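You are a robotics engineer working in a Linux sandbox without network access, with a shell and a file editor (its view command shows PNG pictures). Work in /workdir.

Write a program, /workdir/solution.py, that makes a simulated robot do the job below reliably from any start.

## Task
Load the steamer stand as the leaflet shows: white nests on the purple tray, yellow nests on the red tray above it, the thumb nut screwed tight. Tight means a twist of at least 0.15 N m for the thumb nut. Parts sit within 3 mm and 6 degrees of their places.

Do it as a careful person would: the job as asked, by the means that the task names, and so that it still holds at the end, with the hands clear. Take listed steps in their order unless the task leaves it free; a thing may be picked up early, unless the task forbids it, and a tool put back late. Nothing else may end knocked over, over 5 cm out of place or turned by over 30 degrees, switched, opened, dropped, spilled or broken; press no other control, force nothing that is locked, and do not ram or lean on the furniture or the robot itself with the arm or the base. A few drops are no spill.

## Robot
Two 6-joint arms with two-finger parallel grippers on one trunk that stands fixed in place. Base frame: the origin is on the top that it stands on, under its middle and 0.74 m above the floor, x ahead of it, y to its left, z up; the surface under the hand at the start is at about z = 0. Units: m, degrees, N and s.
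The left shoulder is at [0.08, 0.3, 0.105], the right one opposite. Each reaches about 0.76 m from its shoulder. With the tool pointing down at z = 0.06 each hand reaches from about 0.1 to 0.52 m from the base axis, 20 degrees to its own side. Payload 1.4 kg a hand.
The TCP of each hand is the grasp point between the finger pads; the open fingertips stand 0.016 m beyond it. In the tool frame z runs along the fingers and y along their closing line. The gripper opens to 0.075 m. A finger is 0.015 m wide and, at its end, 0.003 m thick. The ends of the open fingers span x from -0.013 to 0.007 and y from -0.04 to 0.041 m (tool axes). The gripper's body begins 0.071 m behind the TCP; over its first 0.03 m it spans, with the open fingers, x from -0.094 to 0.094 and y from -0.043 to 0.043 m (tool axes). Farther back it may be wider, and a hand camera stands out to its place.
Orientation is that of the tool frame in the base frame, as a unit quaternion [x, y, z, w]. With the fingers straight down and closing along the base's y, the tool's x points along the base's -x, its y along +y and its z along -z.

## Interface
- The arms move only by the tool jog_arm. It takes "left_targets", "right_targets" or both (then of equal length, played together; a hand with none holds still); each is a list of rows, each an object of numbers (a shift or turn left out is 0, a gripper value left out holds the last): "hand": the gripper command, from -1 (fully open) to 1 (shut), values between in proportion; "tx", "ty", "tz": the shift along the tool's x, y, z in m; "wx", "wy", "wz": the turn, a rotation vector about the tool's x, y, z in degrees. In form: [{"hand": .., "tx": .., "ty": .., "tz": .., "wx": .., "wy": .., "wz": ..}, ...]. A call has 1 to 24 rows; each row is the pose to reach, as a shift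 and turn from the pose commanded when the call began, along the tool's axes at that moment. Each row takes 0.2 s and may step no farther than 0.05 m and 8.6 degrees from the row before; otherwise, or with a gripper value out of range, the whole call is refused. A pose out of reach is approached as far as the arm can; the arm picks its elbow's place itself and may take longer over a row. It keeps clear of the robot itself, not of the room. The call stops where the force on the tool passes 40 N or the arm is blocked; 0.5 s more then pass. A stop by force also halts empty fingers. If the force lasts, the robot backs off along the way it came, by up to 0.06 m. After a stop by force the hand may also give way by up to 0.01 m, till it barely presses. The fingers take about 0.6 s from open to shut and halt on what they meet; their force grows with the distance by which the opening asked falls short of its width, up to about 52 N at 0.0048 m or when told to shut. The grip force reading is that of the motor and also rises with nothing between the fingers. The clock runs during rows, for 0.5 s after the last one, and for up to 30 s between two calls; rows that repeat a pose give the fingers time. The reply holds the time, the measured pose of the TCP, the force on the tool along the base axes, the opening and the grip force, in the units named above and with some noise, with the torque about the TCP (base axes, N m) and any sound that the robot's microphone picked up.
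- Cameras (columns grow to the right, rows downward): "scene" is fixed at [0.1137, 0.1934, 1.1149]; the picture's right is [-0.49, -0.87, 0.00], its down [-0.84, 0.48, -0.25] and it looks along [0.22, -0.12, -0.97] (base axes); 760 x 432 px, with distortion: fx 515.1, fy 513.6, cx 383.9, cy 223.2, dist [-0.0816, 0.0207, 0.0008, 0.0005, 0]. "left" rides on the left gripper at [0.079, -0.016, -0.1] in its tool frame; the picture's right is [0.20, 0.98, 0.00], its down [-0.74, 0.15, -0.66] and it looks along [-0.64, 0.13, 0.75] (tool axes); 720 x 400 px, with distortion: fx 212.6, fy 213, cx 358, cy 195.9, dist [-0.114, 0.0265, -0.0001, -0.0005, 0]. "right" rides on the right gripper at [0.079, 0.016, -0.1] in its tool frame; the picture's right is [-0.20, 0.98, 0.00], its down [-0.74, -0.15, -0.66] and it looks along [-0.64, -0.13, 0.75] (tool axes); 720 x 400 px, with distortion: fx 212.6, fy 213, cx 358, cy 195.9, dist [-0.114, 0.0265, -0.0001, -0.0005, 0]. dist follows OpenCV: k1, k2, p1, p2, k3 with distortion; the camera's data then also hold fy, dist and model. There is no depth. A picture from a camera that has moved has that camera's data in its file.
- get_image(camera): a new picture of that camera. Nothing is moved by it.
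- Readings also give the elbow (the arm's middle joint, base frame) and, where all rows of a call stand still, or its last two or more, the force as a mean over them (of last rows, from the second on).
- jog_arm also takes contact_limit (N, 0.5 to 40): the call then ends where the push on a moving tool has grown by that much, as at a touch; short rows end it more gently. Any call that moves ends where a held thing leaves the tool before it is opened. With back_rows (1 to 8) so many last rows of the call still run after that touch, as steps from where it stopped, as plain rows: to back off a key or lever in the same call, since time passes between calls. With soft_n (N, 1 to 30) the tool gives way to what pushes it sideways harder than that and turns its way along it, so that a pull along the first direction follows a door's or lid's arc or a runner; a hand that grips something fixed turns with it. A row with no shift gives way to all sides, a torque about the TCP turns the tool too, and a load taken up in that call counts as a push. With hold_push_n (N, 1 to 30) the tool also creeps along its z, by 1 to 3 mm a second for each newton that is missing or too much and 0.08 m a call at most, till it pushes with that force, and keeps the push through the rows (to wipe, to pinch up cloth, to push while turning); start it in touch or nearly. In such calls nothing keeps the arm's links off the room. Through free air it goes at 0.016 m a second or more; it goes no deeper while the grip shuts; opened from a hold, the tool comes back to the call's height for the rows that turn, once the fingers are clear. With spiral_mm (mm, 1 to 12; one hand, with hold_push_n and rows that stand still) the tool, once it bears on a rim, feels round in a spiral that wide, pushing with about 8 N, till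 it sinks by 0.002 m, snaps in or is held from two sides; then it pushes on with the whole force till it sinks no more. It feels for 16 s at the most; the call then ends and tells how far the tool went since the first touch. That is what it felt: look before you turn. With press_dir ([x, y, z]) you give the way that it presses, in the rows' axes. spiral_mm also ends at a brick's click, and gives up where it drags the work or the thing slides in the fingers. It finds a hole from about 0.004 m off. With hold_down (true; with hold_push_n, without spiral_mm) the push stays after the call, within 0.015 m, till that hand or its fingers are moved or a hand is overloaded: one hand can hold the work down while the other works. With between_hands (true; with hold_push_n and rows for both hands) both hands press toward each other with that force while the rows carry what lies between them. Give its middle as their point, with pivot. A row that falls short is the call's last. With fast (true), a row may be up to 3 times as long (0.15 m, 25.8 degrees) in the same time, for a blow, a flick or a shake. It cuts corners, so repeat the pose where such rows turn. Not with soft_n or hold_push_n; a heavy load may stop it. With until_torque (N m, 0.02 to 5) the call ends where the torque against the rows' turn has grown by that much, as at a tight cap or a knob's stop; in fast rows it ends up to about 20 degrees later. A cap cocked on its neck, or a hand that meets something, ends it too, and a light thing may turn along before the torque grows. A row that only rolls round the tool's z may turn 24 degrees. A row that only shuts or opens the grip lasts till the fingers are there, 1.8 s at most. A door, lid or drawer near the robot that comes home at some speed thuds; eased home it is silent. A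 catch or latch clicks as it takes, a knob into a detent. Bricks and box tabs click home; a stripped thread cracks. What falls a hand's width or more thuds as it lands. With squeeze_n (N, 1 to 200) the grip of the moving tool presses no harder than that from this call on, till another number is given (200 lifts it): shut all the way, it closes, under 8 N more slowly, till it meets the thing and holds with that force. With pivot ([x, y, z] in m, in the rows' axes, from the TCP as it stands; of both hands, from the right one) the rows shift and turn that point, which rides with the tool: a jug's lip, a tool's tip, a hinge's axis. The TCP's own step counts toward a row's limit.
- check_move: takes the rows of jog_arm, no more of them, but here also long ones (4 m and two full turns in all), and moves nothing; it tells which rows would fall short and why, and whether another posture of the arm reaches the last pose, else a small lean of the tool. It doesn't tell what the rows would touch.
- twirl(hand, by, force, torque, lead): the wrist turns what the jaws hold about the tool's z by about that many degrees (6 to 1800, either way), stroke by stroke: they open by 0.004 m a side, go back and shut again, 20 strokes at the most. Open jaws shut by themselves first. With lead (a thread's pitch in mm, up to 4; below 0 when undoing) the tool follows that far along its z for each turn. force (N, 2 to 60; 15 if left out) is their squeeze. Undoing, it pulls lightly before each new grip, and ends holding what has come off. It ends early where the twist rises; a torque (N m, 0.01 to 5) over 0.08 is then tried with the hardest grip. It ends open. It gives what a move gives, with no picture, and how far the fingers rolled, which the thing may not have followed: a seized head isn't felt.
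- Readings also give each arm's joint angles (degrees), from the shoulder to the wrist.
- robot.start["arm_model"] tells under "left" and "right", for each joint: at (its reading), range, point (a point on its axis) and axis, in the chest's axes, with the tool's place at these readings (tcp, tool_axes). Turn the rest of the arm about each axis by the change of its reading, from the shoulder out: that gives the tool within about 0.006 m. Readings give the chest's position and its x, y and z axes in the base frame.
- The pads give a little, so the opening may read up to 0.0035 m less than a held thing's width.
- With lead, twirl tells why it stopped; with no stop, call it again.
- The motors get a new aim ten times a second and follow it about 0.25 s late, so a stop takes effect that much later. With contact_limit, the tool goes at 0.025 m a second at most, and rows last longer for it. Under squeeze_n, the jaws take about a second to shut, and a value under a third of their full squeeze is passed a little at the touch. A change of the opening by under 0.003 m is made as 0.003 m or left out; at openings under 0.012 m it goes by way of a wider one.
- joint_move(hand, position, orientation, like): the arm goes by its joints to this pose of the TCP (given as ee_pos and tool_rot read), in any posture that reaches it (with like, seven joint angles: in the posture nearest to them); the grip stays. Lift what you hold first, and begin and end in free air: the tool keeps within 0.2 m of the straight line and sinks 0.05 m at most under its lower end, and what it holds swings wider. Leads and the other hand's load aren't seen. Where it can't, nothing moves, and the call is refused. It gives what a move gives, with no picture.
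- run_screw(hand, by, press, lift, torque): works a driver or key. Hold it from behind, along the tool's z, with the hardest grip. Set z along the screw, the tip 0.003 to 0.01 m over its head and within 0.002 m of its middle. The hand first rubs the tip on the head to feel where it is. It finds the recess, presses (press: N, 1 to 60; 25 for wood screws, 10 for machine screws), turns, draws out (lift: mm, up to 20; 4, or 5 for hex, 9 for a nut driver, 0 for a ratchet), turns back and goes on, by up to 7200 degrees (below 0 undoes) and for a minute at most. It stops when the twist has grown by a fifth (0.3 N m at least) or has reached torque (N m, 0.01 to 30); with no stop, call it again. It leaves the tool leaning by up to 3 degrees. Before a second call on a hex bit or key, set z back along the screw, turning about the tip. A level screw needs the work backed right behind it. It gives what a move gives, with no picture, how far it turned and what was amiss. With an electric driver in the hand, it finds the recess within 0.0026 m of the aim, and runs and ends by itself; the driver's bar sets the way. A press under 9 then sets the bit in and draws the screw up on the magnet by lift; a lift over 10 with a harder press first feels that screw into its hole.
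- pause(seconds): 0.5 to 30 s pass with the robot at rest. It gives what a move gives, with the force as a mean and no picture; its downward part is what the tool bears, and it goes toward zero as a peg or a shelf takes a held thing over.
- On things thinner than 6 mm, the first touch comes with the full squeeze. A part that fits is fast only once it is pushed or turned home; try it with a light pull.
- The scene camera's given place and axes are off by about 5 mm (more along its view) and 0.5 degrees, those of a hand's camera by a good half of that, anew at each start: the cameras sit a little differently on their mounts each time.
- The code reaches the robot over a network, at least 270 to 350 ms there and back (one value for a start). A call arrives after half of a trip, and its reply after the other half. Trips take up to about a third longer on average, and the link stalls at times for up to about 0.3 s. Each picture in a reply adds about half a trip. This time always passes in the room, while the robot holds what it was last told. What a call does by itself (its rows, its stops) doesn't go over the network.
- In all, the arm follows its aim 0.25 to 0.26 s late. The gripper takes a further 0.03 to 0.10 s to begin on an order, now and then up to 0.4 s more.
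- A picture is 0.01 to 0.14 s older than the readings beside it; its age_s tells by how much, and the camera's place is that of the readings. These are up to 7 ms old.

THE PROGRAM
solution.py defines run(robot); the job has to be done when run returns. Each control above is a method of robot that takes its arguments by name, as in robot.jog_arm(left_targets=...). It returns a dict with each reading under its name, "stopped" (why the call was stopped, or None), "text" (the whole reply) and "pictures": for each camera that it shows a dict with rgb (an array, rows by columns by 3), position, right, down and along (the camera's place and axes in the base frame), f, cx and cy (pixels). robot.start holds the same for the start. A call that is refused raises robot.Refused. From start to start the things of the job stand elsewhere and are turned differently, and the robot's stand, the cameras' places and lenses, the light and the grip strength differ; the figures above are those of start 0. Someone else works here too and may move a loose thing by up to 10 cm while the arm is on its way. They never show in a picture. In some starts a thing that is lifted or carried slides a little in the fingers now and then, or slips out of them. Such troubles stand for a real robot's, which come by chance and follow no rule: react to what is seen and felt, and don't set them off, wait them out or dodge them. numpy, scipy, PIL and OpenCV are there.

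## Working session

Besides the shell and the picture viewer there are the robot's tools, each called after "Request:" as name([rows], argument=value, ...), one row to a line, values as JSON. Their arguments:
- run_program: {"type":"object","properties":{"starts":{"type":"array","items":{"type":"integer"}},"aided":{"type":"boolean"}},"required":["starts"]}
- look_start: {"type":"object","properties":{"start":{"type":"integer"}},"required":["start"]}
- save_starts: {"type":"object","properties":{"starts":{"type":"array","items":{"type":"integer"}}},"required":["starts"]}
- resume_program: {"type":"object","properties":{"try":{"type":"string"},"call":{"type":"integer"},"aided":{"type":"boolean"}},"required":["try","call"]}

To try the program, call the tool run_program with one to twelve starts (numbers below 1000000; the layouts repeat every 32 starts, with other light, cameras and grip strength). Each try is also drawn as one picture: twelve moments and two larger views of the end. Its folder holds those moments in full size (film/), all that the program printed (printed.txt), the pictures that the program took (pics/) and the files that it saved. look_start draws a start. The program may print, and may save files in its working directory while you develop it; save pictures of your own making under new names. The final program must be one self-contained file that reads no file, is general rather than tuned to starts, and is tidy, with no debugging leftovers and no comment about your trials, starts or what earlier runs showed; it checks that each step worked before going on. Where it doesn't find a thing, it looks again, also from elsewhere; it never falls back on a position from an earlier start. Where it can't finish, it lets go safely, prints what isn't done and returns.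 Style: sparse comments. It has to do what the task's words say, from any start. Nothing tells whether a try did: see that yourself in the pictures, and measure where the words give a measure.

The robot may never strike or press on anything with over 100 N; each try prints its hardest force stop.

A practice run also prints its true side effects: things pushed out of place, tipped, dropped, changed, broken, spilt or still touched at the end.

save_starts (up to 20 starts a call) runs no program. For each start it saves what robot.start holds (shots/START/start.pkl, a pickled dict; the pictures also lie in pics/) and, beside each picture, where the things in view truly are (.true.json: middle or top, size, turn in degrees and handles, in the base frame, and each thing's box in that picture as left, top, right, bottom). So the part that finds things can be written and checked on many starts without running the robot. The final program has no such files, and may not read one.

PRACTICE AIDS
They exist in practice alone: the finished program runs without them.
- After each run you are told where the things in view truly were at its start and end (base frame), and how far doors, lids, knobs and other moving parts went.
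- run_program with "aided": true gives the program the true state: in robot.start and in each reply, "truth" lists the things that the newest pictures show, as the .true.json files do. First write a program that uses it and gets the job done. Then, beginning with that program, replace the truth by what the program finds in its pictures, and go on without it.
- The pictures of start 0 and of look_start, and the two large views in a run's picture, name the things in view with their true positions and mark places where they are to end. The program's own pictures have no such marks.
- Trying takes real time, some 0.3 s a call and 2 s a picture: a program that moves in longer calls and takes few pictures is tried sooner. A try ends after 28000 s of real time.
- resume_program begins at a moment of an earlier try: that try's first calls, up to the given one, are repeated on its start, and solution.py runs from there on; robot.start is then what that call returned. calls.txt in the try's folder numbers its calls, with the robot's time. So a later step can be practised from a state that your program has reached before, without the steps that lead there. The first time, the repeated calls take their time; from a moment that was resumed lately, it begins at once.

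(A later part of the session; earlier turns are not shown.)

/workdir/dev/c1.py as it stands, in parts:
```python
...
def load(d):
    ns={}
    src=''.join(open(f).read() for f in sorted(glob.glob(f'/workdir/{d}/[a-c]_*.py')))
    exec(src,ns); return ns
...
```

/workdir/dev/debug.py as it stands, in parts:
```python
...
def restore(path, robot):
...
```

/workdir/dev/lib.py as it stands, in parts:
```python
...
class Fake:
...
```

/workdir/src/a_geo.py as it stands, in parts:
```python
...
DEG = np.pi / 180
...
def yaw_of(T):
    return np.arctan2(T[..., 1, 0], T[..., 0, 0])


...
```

Request:
run_program(starts=[417,422,424,425,428,431,433,434,436,439,444,446], aided=true)

```text
start 417: the program ran to its end; ended at 1729 s after 814 calls; force stops 0; side effects: none; picture: runs/036_start417/film.png
truly, at the start (base frame, m): steamer stand middle [0.317, 0.025, 0.074], turned 3.0 degrees; purple lined steaming tray middle [0.251, 0.265, 0.025], turned 178.0 degrees; white noodle nest middle [0.432, 0.354, 0.009], turned 74.0 degrees; white noodle nest middle [0.459, 0.132, 0.009], turned -50.0 degrees; white noodle nest middle [0.423, 0.254, 0.009], turned 168.0 degrees; white noodle nest middle [0.535, 0.333, 0.009], turned -76.0 degrees; red lined steaming tray middle [0.248, -0.286, 0.025], turned -115.0 degrees; yellow noodle nest middle [0.436, -0.136, 0.009], turned -164.0 degrees; yellow noodle nest middle [0.594, -0.264, 0.009], turned 110.0 degrees; yellow noodle nest middle [0.478, -0.265, 0.009], turned -64.0 degrees; yellow noodle nest middle [0.561, -0.371, 0.009], turned -170.0 degrees; thumb nut middle [0.105, 0.018, 0.012], turned 106.0 degrees; plunger cap middle [0.325, 0.46, 0.011], turned 90.0 degrees; plunger peg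 middle [0.325, 0.535, 0.053], turned 90.0 degrees; stiff dough ball middle [0.215, 0.495, 0.023], turned 90.0 degrees; pale plunger bar middle [0.435, 0.59, 0.008], turned -91.0 degrees
truly, at the end (base frame, m): purple lined steaming tray middle [0.317, 0.025, 0.057], turned -177.0 degrees; white noodle nest middle [0.321, -0.033, 0.047], turned -147.0 degrees; red lined steaming tray middle [0.317, 0.026, 0.107], turned -86.0 degrees; yellow noodle nest middle [0.314, 0.084, 0.097], turned -100.0 degrees; yellow noodle nest middle [0.261, 0.022, 0.097], turned 68.0 degrees; yellow noodle nest middle [0.322, -0.031, 0.097], turned 43.0 degrees; yellow noodle nest middle [0.375, 0.031, 0.097], turned -126.0 degrees; thumb nut middle [0.317, 0.025, 0.144], turned 86.0 degrees; stiff dough ball middle [0.215, 0.555, 0.023], turned 90.0 degrees; stiff dough ball middle [0.215, 0.615, 0.023], turned 90.0 degrees; stiff dough ball middle [0.215, 0.495, 0.023], turned 90.0 degrees; plunger peg middle [0.325, 0.535, 0.053], turned 90.0 degrees; knurled collar middle [0.325, 0.625, 0.007], turned 90.0 degrees; plunger cap middle [0.325, 0.46, 0.011], turned 90.0 degrees
something has moved while the arms were calibrated
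The stand is loaded and the thumb nut is tight.

start 422: the program ran to its end; ended at 1386 s after 643 calls; force stops 0; side effects: none; picture: runs/036_start422/film.png
truly, at the start (base frame, m): steamer stand middle [0.351, -0.212, 0.074], turned -89.0 degrees; purple lined steaming tray middle [0.199, 0.044, 0.025], turned 69.0 degrees; white noodle nest middle [0.483, -0.225, 0.009], turned 92.0 degrees; white noodle nest middle [0.463, -0.075, 0.009], turned 131.0 degrees; white noodle nest middle [0.388, 0.054, 0.009], turned -156.0 degrees; white noodle nest middle [0.563, 0.127, 0.009], turned -159.0 degrees; red lined steaming tray middle [0.235, -0.488, 0.025], turned -75.0 degrees; yellow noodle nest middle [0.416, -0.411, 0.009], turned 151.0 degrees; yellow noodle nest middle [0.17, -0.285, 0.009], turned 19.0 degrees; yellow noodle nest middle [0.439, -0.568, 0.009], turned 164.0 degrees; yellow noodle nest middle [0.646, -0.532, 0.009], turned 0.0 degrees; thumb nut middle [0.24, -0.325, 0.012], turned 90.0 degrees; plunger peg middle [0.375, 0.285, 0.053], turned 90.0 degrees; plunger cap middle [0.375, 0.21, 0.011], turned 90.0 degrees; knurled collar middle [0.375, 0.375, 0.007], turned 90.0 degrees; pale plunger bar middle [0.485, 0.34, 0.008], turned -91.0 degrees
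truly, at the end (base frame, m): steamer stand middle [0.351, -0.212, 0.074], turned -89.0 degrees; purple lined steaming tray middle [0.351, -0.212, 0.057], turned 1.0 degrees; white noodle nest middle [0.353, -0.269, 0.047], turned 77.0 degrees; white noodle nest middle [0.409, -0.211, 0.047], turned 87.0 degrees; white noodle nest middle [0.292, -0.213, 0.047], turned 163.0 degrees; white noodle nest middle [0.35, -0.153, 0.047], turned 140.0 degrees; red lined steaming tray middle [0.351, -0.211, 0.107], turned 2.0 degrees; yellow noodle nest middle [0.293, -0.214, 0.097], turned 180.0 degrees; yellow noodle nest middle [0.354, -0.268, 0.097], turned -48.0 degrees; yellow noodle nest middle [0.409, -0.208, 0.097], turned -137.0 degrees; yellow noodle nest middle [0.349, -0.154, 0.097], turned 20.0 degrees; thumb nut middle [0.351, -0.212, 0.144], turned 39.0 degrees; six-sided die ring middle [0.27, 0.67, 0.018], turned -90.0 degrees; stiff dough ball middle [0.265, 0.365, 0.023], turned 90.0 degrees; stiff dough ball middle [0.265, 0.305, 0.023], turned 90.0 degrees
The stand is loaded and the thumb nut is tight.

start 424: the program ran to its end; ended at 1490 s after 694 calls; force stops 0; side effects: none; picture: runs/036_start424/film.png
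truly, at the start (base frame, m): steamer stand middle [0.319, -0.144, 0.074], turned -89.0 degrees; purple lined steaming tray middle [0.229, 0.114, 0.025], turned 20.0 degrees; white noodle nest middle [0.467, -0.006, 0.009], turned 6.0 degrees; white noodle nest middle [0.408, 0.194, 0.009], turned -83.0 degrees; white noodle nest middle [0.49, 0.1, 0.009], turned 151.0 degrees; white noodle nest middle [0.506, 0.229, 0.009], turned 7.0 degrees; red lined steaming tray middle [0.268, -0.444, 0.025], turned 150.0 degrees; yellow noodle nest middle [0.466, -0.376, 0.009], turned 64.0 degrees; yellow noodle nest middle [0.49, -0.191, 0.009], turned 59.0 degrees; yellow noodle nest middle [0.614, -0.428, 0.009], turned -88.0 degrees; yellow noodle nest middle [0.583, -0.551, 0.009], turned -84.0 degrees; thumb nut middle [0.247, -0.268, 0.012], turned 65.0 degrees; plunger cap middle [0.375, 0.31, 0.011], turned 90.0 degrees; plunger peg middle [0.375, 0.385, 0.053], turned 90.0 degrees; stiff dough ball middle [0.265, 0.345, 0.023], turned 90.0 degrees; stiff dough ball middle [0.265, 0.405, 0.023], turned 90.0 degrees
truly, at the end (base frame, m): steamer stand middle [0.319, -0.144, 0.074], turned -89.0 degrees; purple lined steaming tray middle [0.319, -0.144, 0.057], turned 0.0 degrees; white noodle nest middle [0.376, -0.144, 0.047], turned -27.0 degrees; white noodle nest middle [0.319, -0.202, 0.047], turned -51.0 degrees; white noodle nest middle [0.319, -0.087, 0.047], turned 99.0 degrees; white noodle nest middle [0.26, -0.145, 0.047], turned 10.0 degrees; red lined steaming tray middle [0.319, -0.144, 0.107], turned -179.0 degrees; yellow noodle nest middle [0.318, -0.086, 0.097], turned 122.0 degrees; yellow noodle nest middle [0.377, -0.142, 0.097],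 turned 38.0 degrees; yellow noodle nest middle [0.262, -0.144, 0.097], turned -63.0 degrees; yellow noodle nest middle [0.32, -0.201, 0.097], turned 0.0 degrees; thumb nut middle [0.319, -0.144, 0.144], turned 19.0 degrees; stiff dough ball middle [0.265, 0.465, 0.023], turned 90.0 degrees; stiff dough ball middle [0.265, 0.405, 0.023], turned 90.0 degrees; stiff dough ball middle [0.265, 0.345, 0.023], turned 90.0 degrees; six-sided die ring middle [0.27, 0.77, 0.018], turned -90.0 degrees
the left arm stopped: stopped in row 8 (left hand): the held thing left the tool; the commanded pose is now the measured one
the white nest has slipped out of the hand
The stand is loaded and the thumb nut is tight.

start 425: the program ran to its end; ended at 1396 s after 693 calls; force stops 0; side effects: none; picture: runs/036_start425/film.png
truly, at the start (base frame, m): steamer stand middle [0.345, -0.186, 0.074], turned -95.0 degrees; purple lined steaming tray middle [0.217, 0.05, 0.025], turned -71.0 degrees; white noodle nest middle [0.495, -0.18, 0.009], turned 90.0 degrees; white noodle nest middle [0.503, -0.097, 0.009], turned 2.0 degrees; white noodle nest middle [0.444, 0.048, 0.009], turned 166.0 degrees; white noodle nest middle [0.636, 0.047, 0.009], turned 177.0 degrees; red lined steaming tray middle [0.224, -0.488, 0.025], turned 171.0 degrees; yellow noodle nest middle [0.515, -0.275, 0.009], turned -123.0 degrees; yellow noodle nest middle [0.495, -0.368, 0.009], turned 130.0 degrees; yellow noodle nest middle [0.427, -0.51, 0.009], turned 157.0 degrees; yellow noodle nest middle [0.554, -0.61, 0.009], turned -107.0 degrees; thumb nut middle [0.335, -0.322, 0.012], turned 159.0 degrees; plunger peg middle [0.375, 0.285, 0.053], turned 90.0 degrees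; plunger cap middle [0.375, 0.21, 0.011], turned 90.0 degrees; knurled collar middle [0.375, 0.375, 0.007], turned 90.0 degrees; pale plunger bar middle [0.485, 0.34, 0.008], turned -91.0 degrees
truly, at the end (base frame, m): steamer stand middle [0.345, -0.186, 0.074], turned -95.0 degrees; purple lined steaming tray middle [0.345, -0.186, 0.057], turned -96.0 degrees; white noodle nest middle [0.403, -0.192, 0.047], turned 69.0 degrees; white noodle nest middle [0.34, -0.244, 0.047], turned 180.0 degrees; white noodle nest middle [0.287, -0.18, 0.047], turned 125.0 degrees; white noodle nest middle [0.352, -0.129, 0.047], turned 170.0 degrees; red lined steaming tray middle [0.345, -0.186, 0.107], turned -96.0 degrees; yellow noodle nest middle [0.338, -0.245, 0.097], turned -69.0 degrees; yellow noodle nest middle [0.402, -0.193, 0.097], turned 153.0 degrees; yellow noodle nest middle [0.289, -0.18, 0.097], turned -170.0 degrees; yellow noodle nest middle [0.351, -0.128, 0.097], turned -71.0 degrees; thumb nut middle [0.345, -0.186, 0.144], turned 116.0 degrees; six-sided die ring middle [0.27, 0.67, 0.018], turned -90.0 degrees; stiff dough ball middle [0.265, 0.365, 0.023], turned 90.0 degrees; stiff dough ball middle [0.265, 0.305, 0.023], turned 90.0 degrees
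The stand is loaded and the thumb nut is tight.

start 428: the program ran to its end; ended at 1349 s after 635 calls; force stops 0; side effects: none; picture: runs/036_start428/film.png
truly, at the start (base frame, m): steamer stand middle [0.327, 0.16, 0.074], turned -93.0 degrees; purple lined steaming tray middle [0.275, 0.407, 0.025], turned 159.0 degrees; white noodle nest middle [0.646, 0.467, 0.009], turned 175.0 degrees; white noodle nest middle [0.473, 0.213, 0.009], turned 106.0 degrees; white noodle nest middle [0.474, 0.443, 0.009], turned 155.0 degrees; white noodle nest middle [0.464, 0.535, 0.009], turned 157.0 degrees; red lined steaming tray middle [0.238, -0.084, 0.025], turned -81.0 degrees; yellow noodle nest middle [0.163, 0.224, 0.009], turned -128.0 degrees; yellow noodle nest middle [0.463, -0.14, 0.009], turned -99.0 degrees; yellow noodle nest middle [0.472, -0.002, 0.009], turned 111.0 degrees; yellow noodle nest middle [0.584, -0.17, 0.009], turned 123.0 degrees; thumb nut middle [0.196, 0.134, 0.012], turned -95.0 degrees; steamer leaflet middle [0.663, 0.175, 0.133], turned -90.0 degrees; plunger cap middle [0.375, 0.61, 0.011], turned 90.0 degrees; stiff dough ball middle [0.265, 0.645, 0.023], turned 90.0 degrees; plunger peg middle [0.375, 0.685, 0.053], turned 90.0 degrees
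truly, at the end (base frame, m): purple lined steaming tray middle [0.327, 0.16, 0.057], turned 86.0 degrees; white noodle nest middle [0.271, 0.164, 0.047], turned 154.0 degrees; white noodle nest middle [0.324, 0.101, 0.047], turned 102.0 degrees; red lined steaming tray middle [0.327, 0.16, 0.107], turned -3.0 degrees; yellow noodle nest middle [0.331, 0.218, 0.097], turned -91.0 degrees; yellow noodle nest middle [0.324, 0.101, 0.097], turned -63.0 degrees; yellow noodle nest middle [0.386, 0.157, 0.097], turned 104.0 degrees; yellow noodle nest middle [0.269, 0.162, 0.097], turned 154.0 degrees; thumb nut middle [0.327, 0.16, 0.144], turned -65.0 degrees; stiff dough ball middle [0.265, 0.645, 0.023], turned 90.0 degrees; stiff dough ball middle [0.265, 0.705, 0.023], turned 90.0 degrees; stiff dough ball middle [0.265, 0.765, 0.023], turned 90.0 degrees; plunger peg middle [0.375, 0.685, 0.053], turned 90.0 degrees; plunger cap middle [0.375, 0.61, 0.011], turned 90.0 degrees
The stand is loaded and the thumb nut is tight.

start 431: the program ran to its end; ended at 1302 s after 620 calls; force stops 0; side effects: none; picture: runs/036_start431/film.png
truly, at the start (base frame, m): steamer stand middle [0.349, 0.071, 0.074], turned -89.0 degrees; purple lined steaming tray middle [0.238, 0.325, 0.025], turned 99.0 degrees; white noodle nest middle [0.166, 0.077, 0.009], turned -69.0 degrees; white noodle nest middle [0.422, 0.284, 0.009], turned 137.0 degrees; white noodle nest middle [0.526, 0.254, 0.009], turned 87.0 degrees; white noodle nest middle [0.54, 0.351, 0.009], turned -168.0 degrees; red lined steaming tray middle [0.251, -0.176, 0.025], turned -177.0 degrees; yellow noodle nest middle [0.499, 0.053, 0.009], turned -153.0 degrees;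 yellow noodle nest middle [0.513, -0.054, 0.009], turned 121.0 degrees; yellow noodle nest middle [0.474, -0.201, 0.009], turned -17.0 degrees; yellow noodle nest middle [0.63, -0.246, 0.009], turned 48.0 degrees; thumb nut middle [0.144, -0.02, 0.012], turned 77.0 degrees; plunger cap middle [0.375, 0.51, 0.011], turned 90.0 degrees; stiff dough ball middle [0.265, 0.545, 0.023], turned 90.0 degrees; plunger peg middle [0.375, 0.585, 0.053], turned 90.0 degrees; stiff dough ball middle [0.265, 0.605, 0.023], turned 90.0 degrees
truly, at the end (base frame, m): purple lined steaming tray middle [0.349, 0.071, 0.057], turned 1.0 degrees; red lined steaming tray middle [0.349, 0.071, 0.107], turned -179.0 degrees; yellow noodle nest middle [0.408, 0.072, 0.097], turned 163.0 degrees; yellow noodle nest middle [0.348, 0.13, 0.097], turned -179.0 degrees; yellow noodle nest middle [0.35, 0.014, 0.097], turned 44.0 degrees; yellow noodle nest middle [0.29, 0.071, 0.097], turned 64.0 degrees; thumb nut middle [0.349, 0.071, 0.144], turned 90.0 degrees; stiff dough ball middle [0.265, 0.545, 0.023], turned 90.0 degrees; stiff dough ball middle [0.265, 0.605, 0.023], turned 90.0 degrees; stiff dough ball middle [0.265, 0.665, 0.023], turned 90.0 degrees; plunger peg middle [0.375, 0.585, 0.053], turned 90.0 degrees; plunger cap middle [0.375, 0.51, 0.011], turned 90.0 degrees
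The stand is loaded and the thumb nut is tight.

start 433: the program ran to its end; ended at 1318 s after 595 calls; force stops 0; side effects: none; picture: runs/036_start433/film.png
truly, at the start (base frame, m): steamer stand middle [0.273, 0.214, 0.074], turned -120.0 degrees; purple lined steaming tray middle [0.162, 0.472, 0.025], turned -86.0 degrees; white noodle nest middle [0.378, 0.507, 0.009], turned -109.0 degrees; white noodle nest middle [0.456, 0.381, 0.009], turned -57.0 degrees; white noodle nest middle [0.317, 0.387, 0.009], turned 168.0 degrees; white noodle nest middle [0.492, 0.538, 0.009], turned 4.0 degrees; red lined steaming tray middle [0.213, -0.039, 0.025], turned 98.0 degrees; yellow noodle nest middle [0.473, 0.267, 0.009], turned 83.0 degrees; yellow noodle nest middle [0.468, 0.165, 0.009], turned 118.0 degrees; yellow noodle nest middle [0.559, -0.099, 0.009], turned -46.0 degrees; yellow noodle nest middle [0.43, -0.076, 0.009], turned -149.0 degrees; thumb nut middle [0.101, 0.122, 0.012], turned 140.0 degrees; steamer leaflet middle [0.628, 0.247, 0.133], turned -91.0 degrees; plunger cap middle [0.325, 0.66, 0.011], turned 90.0 degrees
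truly, at the end (base frame, m): purple lined steaming tray middle [0.273, 0.213, 0.057], turned 151.0 degrees; red lined steaming tray middle [0.273, 0.213, 0.107], turned 150.0 degrees; yellow noodle nest middle [0.324, 0.185, 0.097], turned 58.0 degrees; yellow noodle nest middle [0.301, 0.265, 0.097], turned -55.0 degrees; yellow noodle nest middle [0.244, 0.162, 0.097], turned 6.0 degrees; yellow noodle nest middle [0.224, 0.242, 0.097], turned -107.0 degrees; thumb nut middle [0.273, 0.214, 0.144], turned 138.0 degrees; stiff dough ball middle [0.215, 0.695, 0.023], turned 90.0 degrees; stiff dough ball middle [0.215, 0.755, 0.023], turned 90.0 degrees; plunger cap middle [0.325, 0.66, 0.011], turned 90.0 degrees; stiff dough ball middle [0.215, 0.815, 0.023], turned 90.0 degrees; plunger peg middle [0.325, 0.735, 0.053], turned 90.0 degrees
The stand is loaded and the thumb nut is tight.

start 434: the program ran to its end; ended at 1457 s after 671 calls; force stops 0; side effects: none; picture: runs/036_start434/film.png
truly, at the start (base frame, m): steamer stand middle [0.363, 0.148, 0.074], turned -94.0 degrees; purple lined steaming tray middle [0.303, 0.384, 0.025], turned 67.0 degrees; white noodle nest middle [0.503, 0.208, 0.009], turned 78.0 degrees; white noodle nest middle [0.482, 0.29, 0.009], turned 101.0 degrees; white noodle nest middle [0.495, 0.425, 0.009], turned 123.0 degrees; white noodle nest middle [0.565, 0.579, 0.009], turned -15.0 degrees; red lined steaming tray middle [0.226, -0.118, 0.025], turned -74.0 degrees; yellow noodle nest middle [0.502, 0.049, 0.009], turned 67.0 degrees; yellow noodle nest middle [0.419, -0.196, 0.009], turned 19.0 degrees; yellow noodle nest middle [0.443, -0.096, 0.009], turned -156.0 degrees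; yellow noodle nest middle [0.671, -0.13, 0.009], turned 122.0 degrees; thumb nut middle [0.216, 0.148, 0.012], turned 24.0 degrees; steamer leaflet middle [0.663, 0.176, 0.133], turned -92.0 degrees; plunger cap middle [0.375, 0.61, 0.011], turned 90.0 degrees; stiff dough ball middle [0.265, 0.645, 0.023], turned 90.0 degrees; plunger peg middle [0.375, 0.685, 0.053], turned 90.0 degrees
truly, at the end (base frame, m): steamer stand middle [0.363, 0.148, 0.074], turned -94.0 degrees; purple lined steaming tray middle [0.363, 0.147, 0.057], turned -4.0 degrees; white noodle nest middle [0.359, 0.089, 0.047], turned 5.0 degrees; white noodle nest middle [0.368, 0.206, 0.047], turned 48.0 degrees; white noodle nest middle [0.422, 0.144, 0.047], turned 25.0 degrees; white noodle nest middle [0.565, 0.579, 0.009], turned -15.0 degrees; red lined steaming tray middle [0.226, -0.118, 0.025], turned -74.0 degrees; yellow noodle nest middle [0.22, 0.068, 0.009], turned 22.0 degrees; yellow noodle nest middle [0.419, -0.196, 0.009], turned 19.0 degrees; yellow noodle nest middle [0.443, -0.096, 0.009], turned -156.0 degrees; yellow noodle nest middle [0.671, -0.13, 0.009], turned 122.0 degrees; thumb nut middle [0.216, 0.148, 0.012], turned 24.0 degrees; stiff dough ball middle [0.265, 0.645, 0.023], turned 90.0 degrees; stiff dough ball middle [0.265, 0.705, 0.023], turned 90.0 degrees; stiff dough ball middle [0.265, 0.765, 0.023], turned 90.0 degrees; plunger peg middle [0.375, 0.685, 0.053], turned 90.0 degrees
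the white nest is not to be seen
no way to bring the white nest to its place
no way to bring the white nest to its place
no way to bring the white nest to its place
no way to bring the white nest to its place
no way to bring the white nest to its place
no way to bring the white nest to its place
no way to bring the white nest to its place
Not done: the white nest is not in place; the red tray is not in place; the yellow nest is not in place; the thumb nut is not in place; the thumb nut is not tight

start 436: the program ran to its end; ended at 1998 s after 928 calls; force stops 0; side effects: none; picture: runs/036_start436/film.png
truly, at the start (base frame, m): steamer stand middle [0.326, 0.059, 0.074], turned -85.0 degrees; purple lined steaming tray middle [0.25, 0.375, 0.025], turned 89.0 degrees; white noodle nest middle [0.51, 0.111, 0.009], turned -146.0 degrees; white noodle nest middle [0.409, 0.218, 0.009], turned 8.0 degrees; white noodle nest middle [0.481, 0.323, 0.009], turned 142.0 degrees; white noodle nest middle [0.636, 0.414, 0.009], turned 84.0 degrees; red lined steaming tray middle [0.267, -0.23, 0.025], turned 159.0 degrees; yellow noodle nest middle [0.485, 0.025, 0.009], turned 92.0 degrees; yellow noodle nest middle [0.51, -0.063, 0.009], turned 127.0 degrees; yellow noodle nest middle [0.467, -0.217, 0.009], turned 151.0 degrees; yellow noodle nest middle [0.645, -0.282, 0.009], turned 9.0 degrees; thumb nut middle [0.151, 0.058, 0.012], turned 177.0 degrees; plunger cap middle [0.375, 0.51, 0.011], turned 90.0 degrees; stiff dough ball middle [0.265, 0.545, 0.023], turned 90.0 degrees; plunger peg middle [0.375, 0.585, 0.053], turned 90.0 degrees; steamer leaflet middle [0.671, 0.09, 0.133], turned -91.0 degrees
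truly, at the end (base frame, m): purple lined steaming tray middle [0.327, 0.059, 0.057], turned 5.0 degrees; red lined steaming tray middle [0.327, 0.059, 0.107], turned -174.0 degrees; yellow noodle nest middle [0.384, 0.064, 0.097], turned 116.0 degrees; yellow noodle nest middle [0.322, 0.115, 0.097], turned -165.0 degrees; yellow noodle nest middle [0.333, 0.0, 0.097], turned -144.0 degrees; yellow noodle nest middle [0.269, 0.052, 0.097], turned 40.0 degrees; thumb nut middle [0.326, 0.059, 0.144], turned -170.0 degrees; stiff dough ball middle [0.265, 0.545, 0.023], turned 90.0 degrees; stiff dough ball middle [0.265, 0.605, 0.023], turned 90.0 degrees; stiff dough ball middle [0.265, 0.665, 0.023], turned 90.0 degrees; plunger peg middle [0.375, 0.585, 0.053], turned 90.0 degrees; plunger cap middle [0.375, 0.51, 0.011], turned 90.0 degrees
something has moved while the arms were calibrated
the purple tray is not seen in the hand
The stand is loaded and the thumb nut is tight.

start 439: the program ran to its end; ended at 1349 s after 632 calls; force stops 0; side effects: none; picture: runs/036_start439/film.png
truly, at the start (base frame, m): steamer stand middle [0.298, -0.187, 0.074], turned -1.0 degrees; purple lined steaming tray middle [0.276, 0.014, 0.025], turned -88.0 degrees; white noodle nest middle [0.442, -0.202, 0.009], turned -174.0 degrees; white noodle nest middle [0.464, -0.093, 0.009], turned 119.0 degrees; white noodle nest middle [0.458, 0.019, 0.009], turned 34.0 degrees; white noodle nest middle [0.562, 0.075, 0.009], turned -146.0 degrees; red lined steaming tray middle [0.215, -0.524, 0.025], turned -151.0 degrees; yellow noodle nest middle [0.412, -0.421, 0.009], turned -163.0 degrees; yellow noodle nest middle [0.443, -0.308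, 0.009], turned -111.0 degrees; yellow noodle nest middle [0.362, -0.342, 0.009], turned 1.0 degrees; yellow noodle nest middle [0.474, -0.629, 0.009], turned -98.0 degrees; thumb nut middle [0.165, -0.326, 0.012], turned -168.0 degrees; plunger peg middle [0.375, 0.285, 0.053], turned 90.0 degrees; plunger cap middle [0.375, 0.21, 0.011], turned 90.0 degrees; knurled collar middle [0.375, 0.375, 0.007], turned 90.0 degrees; pale plunger bar middle [0.485, 0.34, 0.008], turned -91.0 degrees
truly, at the end (base frame, m): steamer stand middle [0.298, -0.187, 0.074], turned -1.0 degrees; purple lined steaming tray middle [0.298, -0.188, 0.057], turned -91.0 degrees; white noodle nest middle [0.296, -0.246, 0.047], turned 128.0 degrees; white noodle nest middle [0.356, -0.189, 0.047], turned 95.0 degrees; white noodle nest middle [0.241, -0.187, 0.047], turned 6.0 degrees; white noodle nest middle [0.3, -0.13, 0.047], turned 155.0 degrees; red lined steaming tray middle [0.298, -0.188, 0.107], turned -92.0 degrees; yellow noodle nest middle [0.357, -0.189, 0.097], turned -123.0 degrees; yellow noodle nest middle [0.3, -0.129, 0.097], turned -50.0 degrees; yellow noodle nest middle [0.241, -0.186, 0.097], turned 17.0 degrees; yellow noodle nest middle [0.296, -0.245, 0.097], turned -3.0 degrees; thumb nut middle [0.298, -0.187, 0.144], turned -116.0 degrees; stiff dough ball middle [0.265, 0.365, 0.023], turned 90.0 degrees; stiff dough ball middle [0.265, 0.305, 0.023], turned 90.0 degrees; stiff dough ball middle [0.265, 0.245, 0.023], turned 90.0 degrees
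The stand is loaded and the thumb nut is tight.

start 444: the program ran to its end; ended at 1315 s after 626 calls; force stops 0; side effects: none; picture: runs/036_start444/film.png
truly, at the start (base frame, m): steamer stand middle [0.335, -0.247, 0.074], turned -102.0 degrees; purple lined steaming tray middle [0.324, 0.061, 0.025], turned -6.0 degrees; white noodle nest middle [0.474, -0.186, 0.009], turned 91.0 degrees; white noodle nest middle [0.499, -0.071, 0.009], turned 143.0 degrees; white noodle nest middle [0.571, 0.047, 0.009], turned 102.0 degrees; white noodle nest middle [0.568, 0.141, 0.009], turned -8.0 degrees; red lined steaming tray middle [0.228, -0.531, 0.025], turned -50.0 degrees; yellow noodle nest middle [0.512, -0.335, 0.009], turned 152.0 degrees; yellow noodle nest middle [0.431, -0.599, 0.009], turned -157.0 degrees; yellow noodle nest middle [0.424, -0.483, 0.009], turned 61.0 degrees; yellow noodle nest middle [0.578, -0.523, 0.009], turned 164.0 degrees; thumb nut middle [0.176, -0.299, 0.012], turned 61.0 degrees; plunger peg middle [0.375, 0.285, 0.053], turned 90.0 degrees; knurled collar middle [0.375, 0.375, 0.007], turned 90.0 degrees; plunger cap middle [0.375, 0.21, 0.011], turned 90.0 degrees; pale plunger bar middle [0.485, 0.34, 0.008], turned -91.0 degrees
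truly, at the end (base frame, m): steamer stand middle [0.335, -0.247, 0.074], turned -102.0 degrees; purple lined steaming tray middle [0.335, -0.246, 0.057], turned -100.0 degrees; white noodle nest middle [0.325, -0.305, 0.047], turned 35.0 degrees; white noodle nest middle [0.392, -0.258, 0.047], turned 117.0 degrees; white noodle nest middle [0.346, -0.189, 0.047], turned 62.0 degrees; white noodle nest middle [0.277, -0.235, 0.047], turned -24.0 degrees; red lined steaming tray middle [0.335, -0.246, 0.107], turned -13.0 degrees; yellow noodle nest middle [0.28, -0.234, 0.097], turned 149.0 degrees; yellow noodle nest middle [0.392, -0.26, 0.097], turned -134.0 degrees; yellow noodle nest middle [0.347, -0.189, 0.097], turned 144.0 degrees; yellow noodle nest middle [0.322, -0.302, 0.097], turned -112.0 degrees; thumb nut middle [0.335, -0.247, 0.144], turned 11.0 degrees; six-sided die ring middle [0.27, 0.67, 0.018], turned -90.0 degrees; stiff dough ball middle [0.265, 0.365, 0.023], turned 90.0 degrees; stiff dough ball middle [0.265, 0.305, 0.023], turned 90.0 degrees
The stand is loaded and the thumb nut is tight.

start 446: the program ran to its end; ended at 1357 s after 632 calls; force stops 0; side effects: none; picture: runs/036_start446/film.png
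truly, at the start (base frame, m): steamer stand middle [0.327, 0.114, 0.074], turned -88.0 degrees; purple lined steaming tray middle [0.312, 0.36, 0.025], turned -91.0 degrees; white noodle nest middle [0.509, 0.116, 0.009], turned 91.0 degrees; white noodle nest middle [0.472, 0.207, 0.009], turned 131.0 degrees; white noodle nest middle [0.479, 0.339, 0.009], turned 120.0 degrees; white noodle nest middle [0.588, 0.421, 0.009], turned -154.0 degrees; red lined steaming tray middle [0.263, -0.211, 0.025], turned -111.0 degrees; yellow noodle nest middle [0.467, 0.02, 0.009], turned 100.0 degrees; yellow noodle nest middle [0.513, -0.069, 0.009], turned -163.0 degrees; yellow noodle nest middle [0.5, -0.149, 0.009], turned 177.0 degrees; yellow noodle nest middle [0.479, -0.271, 0.009], turned 113.0 degrees; thumb nut middle [0.162, 0.052, 0.012], turned -175.0 degrees; plunger cap middle [0.375, 0.51, 0.011], turned 90.0 degrees; stiff dough ball middle [0.265, 0.545, 0.023], turned 90.0 degrees; plunger peg middle [0.375, 0.585, 0.053], turned 90.0 degrees; stiff dough ball middle [0.265, 0.605, 0.023], turned 90.0 degrees
truly, at the end (base frame, m): purple lined steaming tray middle [0.328, 0.114, 0.057], turned -178.0 degrees; red lined steaming tray middle [0.328, 0.114, 0.107], turned -89.0 degrees; yellow noodle nest middle [0.326, 0.171, 0.097], turned 76.0 degrees; yellow noodle nest middle [0.385, 0.115, 0.097], turned -139.0 degrees; yellow noodle nest middle [0.268, 0.113, 0.097], turned -173.0 degrees; yellow noodle nest middle [0.329, 0.055, 0.097], turned 179.0 degrees; thumb nut middle [0.327, 0.114, 0.144], turned -164.0 degrees; stiff dough ball middle [0.265, 0.545, 0.023], turned 90.0 degrees; stiff dough ball middle [0.265, 0.605, 0.023],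 turned 90.0 degrees; stiff dough ball middle [0.265, 0.665, 0.023], turned 90.0 degrees; plunger peg middle [0.375, 0.585, 0.053], turned 90.0 degrees; plunger cap middle [0.375, 0.51, 0.011], turned 90.0 degrees
The stand is loaded and the thumb nut is tight.
```

```bash
cd /workdir; python dev/score.py 036 2>&1 | cut -c1-200; grep -n "find white\|TROUBLE\|chosen\|plan white" runs/036_start434/notes.txt | cut -c1-220 | head -70
```

```text
036_start417 1 1 1 0 | 1 1 1 2 | tray tilts [0, 0] nut z 0.144 stud tries 3 lowered 9 troubles ['#141']
036_start422 0 1 1 1 | 1 1 1 1 | tray tilts [0, 0] nut z 0.144 stud tries 3 lowered 9 troubles []
036_start424 1 1 1 0 | 1 1 1 0 | tray tilts [0, 0] nut z 0.144 stud tries 3 lowered 8 troubles ['#263']
036_start425 1 0 1 0 | 2 1 0 2 | tray tilts [0, 0] nut z 0.144 stud tries 3 lowered 11 troubles []
036_start428 1 2 2 1 | 1 1 1 1 | tray tilts [0, 0] nut z 0.144 stud tries 3 lowered 10 troubles []
036_start431 1 1 0 1 | 1 1 1 1 | tray tilts [0, 0] nut z 0.144 stud tries 3 lowered 9 troubles []
036_start433 1 1 1 1 | 1 1 1 2 | tray tilts [0, 0] nut z 0.144 stud tries 3 lowered 8 troubles []
036_start434 2 1 MISSING 0 | MISSING MISSING MISSING MISSING | tray tilts [0, None] nut z 0.012 stud tries 1 lowered 4 troubles ['#332', '#420', '#460', '#502', '#544', '#586', '#628', '#670']
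036_start436 0 2 1 0 | 1 1 1 2 | tray tilts [0, 0] nut z 0.144 stud tries 4 lowered 10 troubles ['#140', '#383']
036_start439 1 0 1 1 | 1 1 1 1 | tray tilts [0, 0] nut z 0.144 stud tries 3 lowered 9 troubles []
036_start444 2 2 1 1 | 1 1 2 1 | tray tilts [0, 0] nut z 0.144 stud tries 3 lowered 9 troubles []
036_start446 1 1 1 0 | 1 1 1 2 | tray tilts [0, 0] nut z 0.144 stud tries 3 lowered 10 troubles []
43: 100.7 #47 find white 0.98 True TRUE [0.495, 0.425, 0.009] err [-6.  7.  0.] yaw 123/0 tilt 0
44: 100.7 #47 find white 0.97 True TRUE [0.503, 0.208, 0.009] err [-2.  8.  0.] yaw 78/0 tilt 0
45: 100.7 #47 find white 0.97 True TRUE [0.482, 0.29, 0.009] err [-2.  7.  0.] yaw 101/0 tilt 0
46: 100.7 #47 find white 0.94 False TRUE [0.565, 0.579, 0.009] err [-10.   9.   0.] yaw -15/0 tilt 0
47: 100.7 #47 find white 0.63 False TRUE [0.503, 0.208, 0.009] err [  73. -208.    0.] yaw 78/0 tilt 0
48: 100.7 #47 find white 0.62 False TRUE [0.495, 0.425, 0.009] err [ 93. -47.   0.] yaw 123/0 tilt 0
49: 100.7 #47 find white 0.59 False TRUE [0.503, 0.208, 0.009] err [ 79. -49.   0.] yaw 78/0 tilt 0
50: 100.7 #47 find white 0.52 False TRUE [0.503, 0.208, 0.009] err [  76. -118.    0.] yaw 78/0 tilt 0
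51: 100.7 #47 find white 0.51 False TRUE [0.482, 0.29, 0.009] err [100.  28.   0.] yaw 101/0 tilt 0
52: 100.7 #47 find white 0.33 False TRUE [0.565, 0.579, 0.009] err [  5. 174.   0.] yaw -15/0 tilt 0
144: 317.8 #141 find white 0.98 True TRUE [0.503, 0.208, 0.009] err [-5.  8.  0.] yaw 78/0 tilt 0
145: 317.8 #141 find white 0.97 True TRUE [0.482, 0.29, 0.009] err [-5.  7.  0.] yaw 101/0 tilt 0
146: 317.8 #141 find white 0.96 True TRUE [0.495, 0.425, 0.009] err [-9.  7.  0.] yaw 123/0 tilt 0
147: 317.8 #141 find white 0.94 False TRUE [0.565, 0.579, 0.009] err [-10.   9.   0.] yaw -15/0 tilt 0
148: 317.8 #141 find white 0.63 False TRUE [0.503, 0.208, 0.009] err [  70. -208.    0.] yaw 78/0 tilt 0
149: 317.8 #141 find white 0.61 False TRUE [0.495, 0.425, 0.009] err [ 90. -47.   0.] yaw 123/0 tilt 0
150: 317.8 #141 find white 0.59 False TRUE [0.503, 0.208, 0.009] err [ 79. -49.   0.] yaw 78/0 tilt 0
151: 317.8 #141 find white 0.53 False TRUE [0.503, 0.208, 0.009] err [  73. -124.    0.] yaw 78/0 tilt 0
152: 317.8 #141 find white 0.52 False TRUE [0.482, 0.29, 0.009] err [97. 28.  0.] yaw 101/0 tilt 0
153: 317.8 #141 find white 0.51 False TRUE [0.495, 0.425, 0.009] err [-6.  7.  0.] yaw 123/0 tilt 0
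154: 317.8 #141 find white 0.51 False TRUE [0.503, 0.208, 0.009] err [-2.  8.  0.] yaw 78/0 tilt 0
155: 317.8 #141 find white 0.51 False TRUE [0.482, 0.29, 0.009] err [-2.  7.  0.] yaw 101/0 tilt 0
169: 317.8 #141 chosen yellow left tilt 30 cost 1.7 [0.5  0.06 0.  ] -> [0.22 0.07 0.  ]
193: 367.0 #162 chosen purple left tilt 35 cost 4.2 [ 0.3   0.39 -0.  ] -> [0.36 0.15 0.03]
208: 383.1 #171 chosen purple left tilt 35 cost 4.3 [0.3  0.39 0.  ] -> [0.36 0.15 0.03]
281: 545.3 #249 find white 0.99 True TRUE [0.503, 0.208, 0.009] err [-5. 11.  0.] yaw 78/0 tilt 0
282: 545.3 #249 find white 0.99 True TRUE [0.495, 0.425, 0.009] err [-9. 10.  0.] yaw 123/0 tilt 0
283: 545.3 #249 find white 0.98 True TRUE [0.482, 0.29, 0.009] err [-8. 10.  0.] yaw 101/0 tilt 0
284: 545.3 #249 find white 0.94 False TRUE [0.565, 0.579, 0.009] err [-13.  12.   0.] yaw -15/0 tilt 0
285: 545.3 #249 find white 0.63 False TRUE [0.503, 0.208, 0.009] err [  70. -205.    0.] yaw 78/0 tilt 0
286: 545.3 #249 find white 0.62 False TRUE [0.495, 0.425, 0.009] err [ 90. -47.   0.] yaw 123/0 tilt 0
287: 545.3 #249 find white 0.57 False TRUE [0.503, 0.208, 0.009] err [ 79. -46.   0.] yaw 78/0 tilt 0
288: 545.3 #249 find white 0.52 False TRUE [0.503, 0.208, 0.009] err [  73. -121.    0.] yaw 78/0 tilt 0
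289: 545.3 #249 find white 0.51 False TRUE [0.482, 0.29, 0.009] err [100.  31.   0.] yaw 101/0 tilt 0
290: 545.3 #249 find white 0.51 False TRUE [0.503, 0.208, 0.009] err [-5.  8.  0.] yaw 78/0 tilt 0
291: 545.3 #249 find white 0.51 False TRUE [0.482, 0.29, 0.009] err [-5.  7.  0.] yaw 101/0 tilt 0
292: 545.3 #249 find white 0.51 False TRUE [0.495, 0.425, 0.009] err [-9.  7.  0.] yaw 123/0 tilt 0
308: 564.4 #254 find white 0.60 False TRUE [0.503, 0.208, 0.009] err [  70. -208.    0.] yaw 78/0 tilt 0
309: 564.4 #254 find white 0.56 False TRUE [0.503, 0.208, 0.009] err [ 79. -58.   0.] yaw 78/0 tilt 0
310: 564.4 #254 find white 0.55 False TRUE [0.503, 0.208, 0.009] err [ 283. -229.    0.] yaw 78/0 tilt 0
311: 564.4 #254 find white 0.54 False TRUE [0.503, 0.208, 0.009] err [184. -25.   0.] yaw 78/0 tilt 0
312: 564.4 #254 find white 0.53 False TRUE [0.503, 0.208, 0.009] err [  82. -130.    0.] yaw 78/0 tilt 0
313: 564.4 #254 find white 0.44 False TRUE [0.503, 0.208, 0.009] err [ 283. -382.    0.] yaw 78/0 tilt 0
314: 564.4 #254 find white 0.41 False TRUE [0.503, 0.208, 0.009] err [ 241. -358.    0.] yaw 78/0 tilt 0
315: 564.4 #254 find white 0.38 False TRUE [0.503, 0.208, 0.009] err [-560. -376.    0.] yaw 78/0 tilt 0
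316: 564.4 #254 find white 0.37 False TRUE [0.503, 0.208, 0.009] err [-566. -448.    0.] yaw 78/0 tilt 0
318: 569.4 #257 find white 0.67 False TRUE [0.503, 0.208, 0.009] err [187.  44.   0.] yaw 78/0 tilt 0
319: 569.4 #257 find white 0.65 False TRUE [0.503, 0.208, 0.009] err [196. -52.   0.] yaw 78/0 tilt 0
320: 569.4 #257 find white 0.65 False TRUE [0.495, 0.425, 0.009] err [ 84. -47.   0.] yaw 123/0 tilt 0
321: 569.4 #257 find white 0.61 False TRUE [0.503, 0.208, 0.009] err [  67. -205.    0.] yaw 78/0 tilt 0
322: 569.4 #257 find white 0.58 False TRUE [0.503, 0.208, 0.009] err [ 85. -58.   0.] yaw 78/0 tilt 0
323: 569.4 #257 find white 0.57 False TRUE [0.503, 0.208, 0.009] err [241. -73.   0.] yaw 78/0 tilt 0
324: 569.4 #257 find white 0.53 False TRUE [0.482, 0.29, 0.009] err [91. 22.  0.] yaw 101/0 tilt 0
325: 569.4 #257 find white 0.50 False TRUE [0.503, 0.208, 0.009] err [ 373. -178.    0.] yaw 78/0 tilt 0
326: 569.4 #257 find white 0.50 False TRUE [0.503, 0.208, 0.009] err [ 313. -283.    0.] yaw 78/0 tilt 0
327: 569.4 #257 find white 0.48 False TRUE [0.503, 0.208, 0.009] err [  85. -139.    0.] yaw 78/0 tilt 0
328: 569.4 #257 find white 0.46 False TRUE [0.565, 0.579, 0.009] err [ 203. -183.    0.] yaw -15/0 tilt 0
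329: 569.4 #257 find white 0.35 False TRUE [0.503, 0.208, 0.009] err [ 313. -433.    0.] yaw 78/0 tilt 0
331: 574.3 #260 find white 0.95 False TRUE [0.565, 0.579, 0.009] err [-10.  12.   0.] yaw -15/0 tilt 0
332: 574.3 #260 find white 0.64 False TRUE [0.503, 0.208, 0.009] err [217. -58.   0.] yaw 78/0 tilt 0
333: 574.3 #260 find white 0.62 False TRUE [0.503, 0.208, 0.009] err [ 373. -307.    0.] yaw 78/0 tilt 0
334: 574.3 #260 find white 0.61 False TRUE [0.503, 0.208, 0.009] err [  64. -199.    0.] yaw 78/0 tilt 0
335: 574.3 #260 find white 0.58 False TRUE [0.503, 0.208, 0.009] err [262. -79.   0.] yaw 78/0 tilt 0
336: 574.3 #260 find white 0.54 False TRUE [0.495, 0.425, 0.009] err [ 81. -44.   0.] yaw 123/0 tilt 0
337: 574.3 #260 find white 0.53 False TRUE [0.503, 0.208, 0.009] err [ 73. -52.   0.] yaw 78/0 tilt 0
338: 574.3 #260 find white 0.49 True TRUE [0.503, 0.208, 0.009] err [49. 23.  0.] yaw 78/0 tilt 0
339: 574.3 #260 find white 0.41 False TRUE [0.503, 0.208, 0.009] err [ 364. -457.    0.] yaw 78/0 tilt 0
340: 574.3 #260 find white 0.38 False TRUE [0.503, 0.208, 0.009] err [ 373. -133.    0.] yaw 78/0 tilt 0
341: 574.3 #260 find white 0.36 True TRUE [0.503, 0.208, 0.009] err [  55. -922.    0.] yaw 78/0 tilt 0
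342: 574.3 #260 find white 0.33 False TRUE [0.503, 0.208, 0.009] err [ 322. -430.    0.] yaw 78/0 tilt 0
```

```bash
cd /workdir && cat > dev/c8.py <<'E'
exec(open('/workdir/dev/lib.py').read())
for d in sorted(glob.glob('/workdir/runs/03[016]_*')+glob.glob('/workdir/runs/02[79]_*')):
    try:
        st,L=pickle.load(open(d+'/log.pkl','rb'))
        job=restore(d+'/state_00.pkl',Fake(st))
    except Exception as e: print(d,e); continue
    T=[t for r in L for t in (r[2].get('truth') or []) if 'leaflet' in t['name']]
    seen={}
    for t in T: seen[t['name']]=(t['centre'][:2],t['yaw'])
    print(d[-12:],int(d.split('start')[1])%32,[((p[:2,3]*1000).round().tolist(),round(yaw_of(p)/DEG)) for p in job.room.leaflets],seen)
E
python dev/c8.py | cut -c1-330
```

```text
027_start192 0 [([573.0, 120.0], 1), ([571.0, 800.0], 1), ([537.0, -991.0], 1)] {'steamer leaflet': ([0.678, 0.122], -89.0)}
027_start193 1 [([534.0, 776.0], -1), ([515.0, 21.0], -1)] {'steamer leaflet': ([0.614, 0.02], -90.0)}
027_start195 3 [([580.0, 120.0], 0), ([565.0, 800.0], 0)] {'steamer leaflet': ([0.674, 0.107], -92.0)}
027_start199 7 [([580.0, 165.0], 2), ([557.0, 810.0], 2), ([572.0, -921.0], 2)] {'steamer leaflet': ([0.678, 0.156], -90.0)}
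027_start200 8 [([577.0, 625.0], -2), ([557.0, -94.0], -2)] {'steamer leaflet': ([0.662, -0.088], -94.0)}
027_start201 9 [([589.0, 520.0], -1), ([581.0, -250.0], -1)] {'steamer leaflet': ([0.671, -0.249], -90.0), 'press leaflet': ([0.664, 0.52], -90.0)}
027_start203 11 [([572.0, 70.0], 3), ([548.0, 820.0], 3), ([562.0, -972.0], 3)] {'steamer leaflet': ([0.676, 0.058], -88.0)}
027_start204 12 [([567.0, 180.0], 1), ([566.0, 815.0], 1)] {'steamer leaflet': ([0.663, 0.175], -90.0)}
027_start207 15 [([584.0, 40.0], 2), ([582.0, 811.0], 2)] {'steamer leaflet': ([0.674, 0.041], -88.0)}
027_start210 18 [([565.0, 190.0], 0), ([570.0, -915.0], 0), ([555.0, 790.0], 0)] {'steamer leaflet': ([0.663, 0.176], -92.0)}
027_start212 20 [([573.0, 85.0], -2), ([582.0, 770.0], -2), ([525.0, -1019.0], -2)] {'steamer leaflet': ([0.671, 0.09], -91.0)}
027_start223 31 [([552.0, 160.0], 1), ([556.0, 800.0], 1), ([546.0, -931.0], 1)] {'steamer leaflet': ([0.657, 0.157], -90.0)}
029_start226 2 [([532.0, 769.0], 1), ([572.0, -120.0], 1)] {'steamer leaflet': ([0.67, -0.091], -87.0)}
029_start233 9 [([589.0, 520.0], -1), ([581.0, -255.0], -1)] {'steamer leaflet': ([0.671, -0.249], -90.0), 'press leaflet': ([0.664, 0.52], -90.0)}
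029_start237 13 [([579.0, 520.0], -2), ([549.0, -314.0], -2)] {'steamer leaflet': ([0.664, -0.327], -86.0)}
029_start240 16 [([587.0, 620.0], -2), ([555.0, -149.0], -2)] {'steamer leaflet': ([0.658, -0.135], -93.0)}
029_start241 17 [([520.0, 260.0], 0), ([510.0, -870.0], 0), ([495.0, 790.0], 0)] {'steamer leaflet': ([0.628, 0.247], -91.0)}
029_start245 21 [([500.0, 599.0], 1), ([523.0, -161.0], 1)] {'steamer leaflet': ([0.614, -0.18], -90.0), 'press leaflet': ([0.614, 0.57], -90.0)}
029_start246 22 [([574.0, 190.0], 2), ([545.0, 875.0], 2), ([582.0, -915.0], 2)] {'steamer leaflet': ([0.675, 0.176], -89.0)}
029_start248 24 [([590.0, 705.0], -2), ([579.0, -40.0], -2)] {'steamer leaflet': ([0.682, -0.02], -90.0)}
029_start250 26 [([577.0, 115.0], -3), ([561.0, 762.0], -3), ([557.0, -1021.0], -3)] {'steamer leaflet': ([0.671, 0.099], -93.0)}
029_start251 27 [([533.0, 731.0], -1), ([525.0, -14.0], -1)] {'steamer leaflet': ([0.613, -0.019], -89.0)}
029_start253 29 [([578.0, 765.0], -1), ([565.0, 20.0], -1)] {'steamer leaflet': ([0.667, 0.026], -89.0)}
029_start254 30 [([580.0, 35.0], 0), ([590.0, 790.0], 0), ([525.0, -1000.0], 0)] {'steamer leaflet': ([0.675, 0.048], -88.0)}
030_start226 2 [([537.0, 744.0], 1), ([561.0, -70.0], 1)] {'steamer leaflet': ([0.67, -0.091], -87.0)}
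030_start245 21 [([500.0, 599.0], 1), ([523.0, -161.0], 1)] {'steamer leaflet': ([0.614, -0.18], -90.0), 'press leaflet': ([0.614, 0.57], -90.0)}
030_start258 2 [([537.0, 744.0], 1), ([566.0, -75.0], 1)] {'steamer leaflet': ([0.67, -0.091], -87.0), 'press leaflet': ([0.664, 0.72], -90.0)}
030_start260 4 [([537.0, -52.0], -46), ([322.0, -607.0], -46)] {'steamer leaflet': ([0.602, -0.122], -135.0)}
030_start263 7 [([580.0, 165.0], 2), ([557.0, 810.0], 2), ([572.0, -921.0], 2)] {'steamer leaflet': ([0.678, 0.156], -90.0)}
030_start266 10 [([570.0, 530.0], 0), ([585.0, -200.0], 0)] {'steamer leaflet': ([0.679, -0.203], -89.0), 'press leaflet': ([0.664, 0.52], -90.0)}
030_start269 13 [([554.0, -341.0], 3), ([574.0, 511.0], 3)] {'steamer leaflet': ([0.664, -0.327], -86.0), 'press leaflet': ([0.664, 0.52], -90.0)}
030_start272 16 [([586.0, 620.0], -1), ([562.0, -150.0], -1)] {'steamer leaflet': ([0.658, -0.135], -93.0)}
030_start275 19 [([566.0, 45.0], -1), ([574.0, 790.0], -1), ([542.0, -1010.0], -1)] {'steamer leaflet': ([0.663, 0.042], -91.0)}
030_start277 21 [([500.0, 599.0], 1), ([523.0, -161.0], 1)] {'steamer leaflet': ([0.614, -0.18], -90.0), 'press leaflet': ([0.614, 0.57], -90.0)}
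030_start281 25 [([564.0, 235.0], -1), ([564.0, -925.0], -1), ([549.0, 781.0], -1)] {'steamer leaflet': ([0.666, 0.219], -92.0)}
030_start287 31 [([550.0, 160.0], 0), ([560.0, 790.0], 0), ([550.0, -935.0], 0)] {'steamer leaflet': ([0.657, 0.157], -90.0)}
031_start288 0 [([575.0, 120.0], 0), ([570.0, 790.0], 0), ([535.0, -985.0], 0)] {'steamer leaflet': ([0.678, 0.122], -89.0)}
031_start290 2 [([564.0, -81.0], 5), ([538.0, 735.0], 5)] {'steamer leaflet': ([0.67, -0.091], -87.0)}
031_start291 3 [([561.0, 800.0], 1), ([578.0, 120.0], 1), ([572.0, -990.0], 1)] {'steamer leaflet': ([0.674, 0.107], -92.0)}
031_start293 5 [([556.0, 535.0], 1), ([579.0, -225.0], 1)] {'steamer leaflet': ([0.671, -0.239], -92.0), 'press leaflet': ([0.664, 0.52], -90.0)}
031_start299 11 [([572.0, 70.0], 3), ([548.0, 820.0], 3), ([562.0, -972.0], 3)] {'steamer leaflet': ([0.676, 0.058], -88.0), 'press leaflet': ([0.664, 0.82], -90.0)}
031_start302 14 [([583.0, 515.0], -2), ([583.0, -215.0], -2)] {'steamer leaflet': ([0.679, -0.205], -90.0), 'press leaflet': ([0.664, 0.52], -90.0)}
031_start307 19 [([570.0, 50.0], 0), ([570.0, 790.0], 0), ([550.0, -1000.0], 0)] {'steamer leaflet': ([0.663, 0.042], -91.0)}
031_start309 21 [([500.0, 599.0], 1), ([523.0, -161.0], 1)] {'steamer leaflet': ([0.614, -0.18], -90.0), 'press leaflet': ([0.614, 0.57], -90.0)}
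031_start313 25 [([564.0, 235.0], -1), ([564.0, -920.0], -1), ([549.0, 781.0], -1)] {'steamer leaflet': ([0.666, 0.219], -92.0)}
031_start315 27 [([530.0, 730.0], 0), ([525.0, -20.0], 0)] {'steamer leaflet': ([0.613, -0.019], -89.0)}
031_start317 29 [([579.0, 770.0], -1), ([566.0, 25.0], -1)] {'steamer leaflet': ([0.667, 0.026], -89.0)}
031_start341 21 [([500.0, 594.0], 1), ([523.0, -161.0], 1)] {'steamer leaflet': ([0.614, -0.18], -90.0), 'press leaflet': ([0.614, 0.57], -90.0)}
036_start417 1 [([532.0, 772.0], -2), ([516.0, 17.0], -2)] {'steamer leaflet': ([0.614, 0.02], -90.0)}
036_start422 6 [([556.0, 545.0], 2), ([578.0, -215.0], 2)] {'steamer leaflet': ([0.666, -0.211], -95.0), 'press leaflet': ([0.664, 0.52], -90.0)}
036_start424 8 [([577.0, 625.0], -2), ([557.0, -99.0], -2)] {'steamer leaflet': ([0.662, -0.088], -94.0), 'press leaflet': ([0.664, 0.62], -90.0)}
036_start425 9 [([589.0, 525.0], -1), ([586.0, -255.0], -1)] {'steamer leaflet': ([0.671, -0.249], -90.0), 'press leaflet': ([0.664, 0.52], -90.0)}
036_start428 12 [([572.0, 180.0], 1), ([571.0, 800.0], 1), ([566.0, -930.0], 1)] {'steamer leaflet': ([0.663, 0.175], -90.0)}
036_start431 15 [([584.0, 40.0], 2), ([587.0, 811.0], 2)] {'steamer leaflet': ([0.674, 0.041], -88.0)}
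036_start433 17 [([520.0, 265.0], 0), ([510.0, -870.0], 0), ([490.0, 790.0], 0)] {'steamer leaflet': ([0.628, 0.247], -91.0)}
036_start434 18 [([563.0, 190.0], -1), ([569.0, -915.0], -1), ([554.0, 780.0], -1)] {'steamer leaflet': ([0.663, 0.176], -92.0)}
036_start436 20 [([572.0, 85.0], -1), ([584.0, 805.0], -1)] {'steamer leaflet': ([0.671, 0.09], -91.0)}
036_start439 23 [([560.0, 545.0], 0), ([580.0, -230.0], 0)] {'steamer leaflet': ([0.671, -0.255], -88.0), 'press leaflet': ([0.664, 0.52], -90.0)}
036_start444 28 [([569.0, 525.0], -1), ([576.0, -240.0], -1)] {'steamer leaflet': ([0.676, -0.243], -91.0), 'press leaflet': ([0.664, 0.52], -90.0)}
036_start446 30 [([580.0, 35.0], 0), ([590.0, 790.0], 0), ([530.0, -1000.0], 0)] {'steamer leaflet': ([0.675, 0.048], -88.0)}
```

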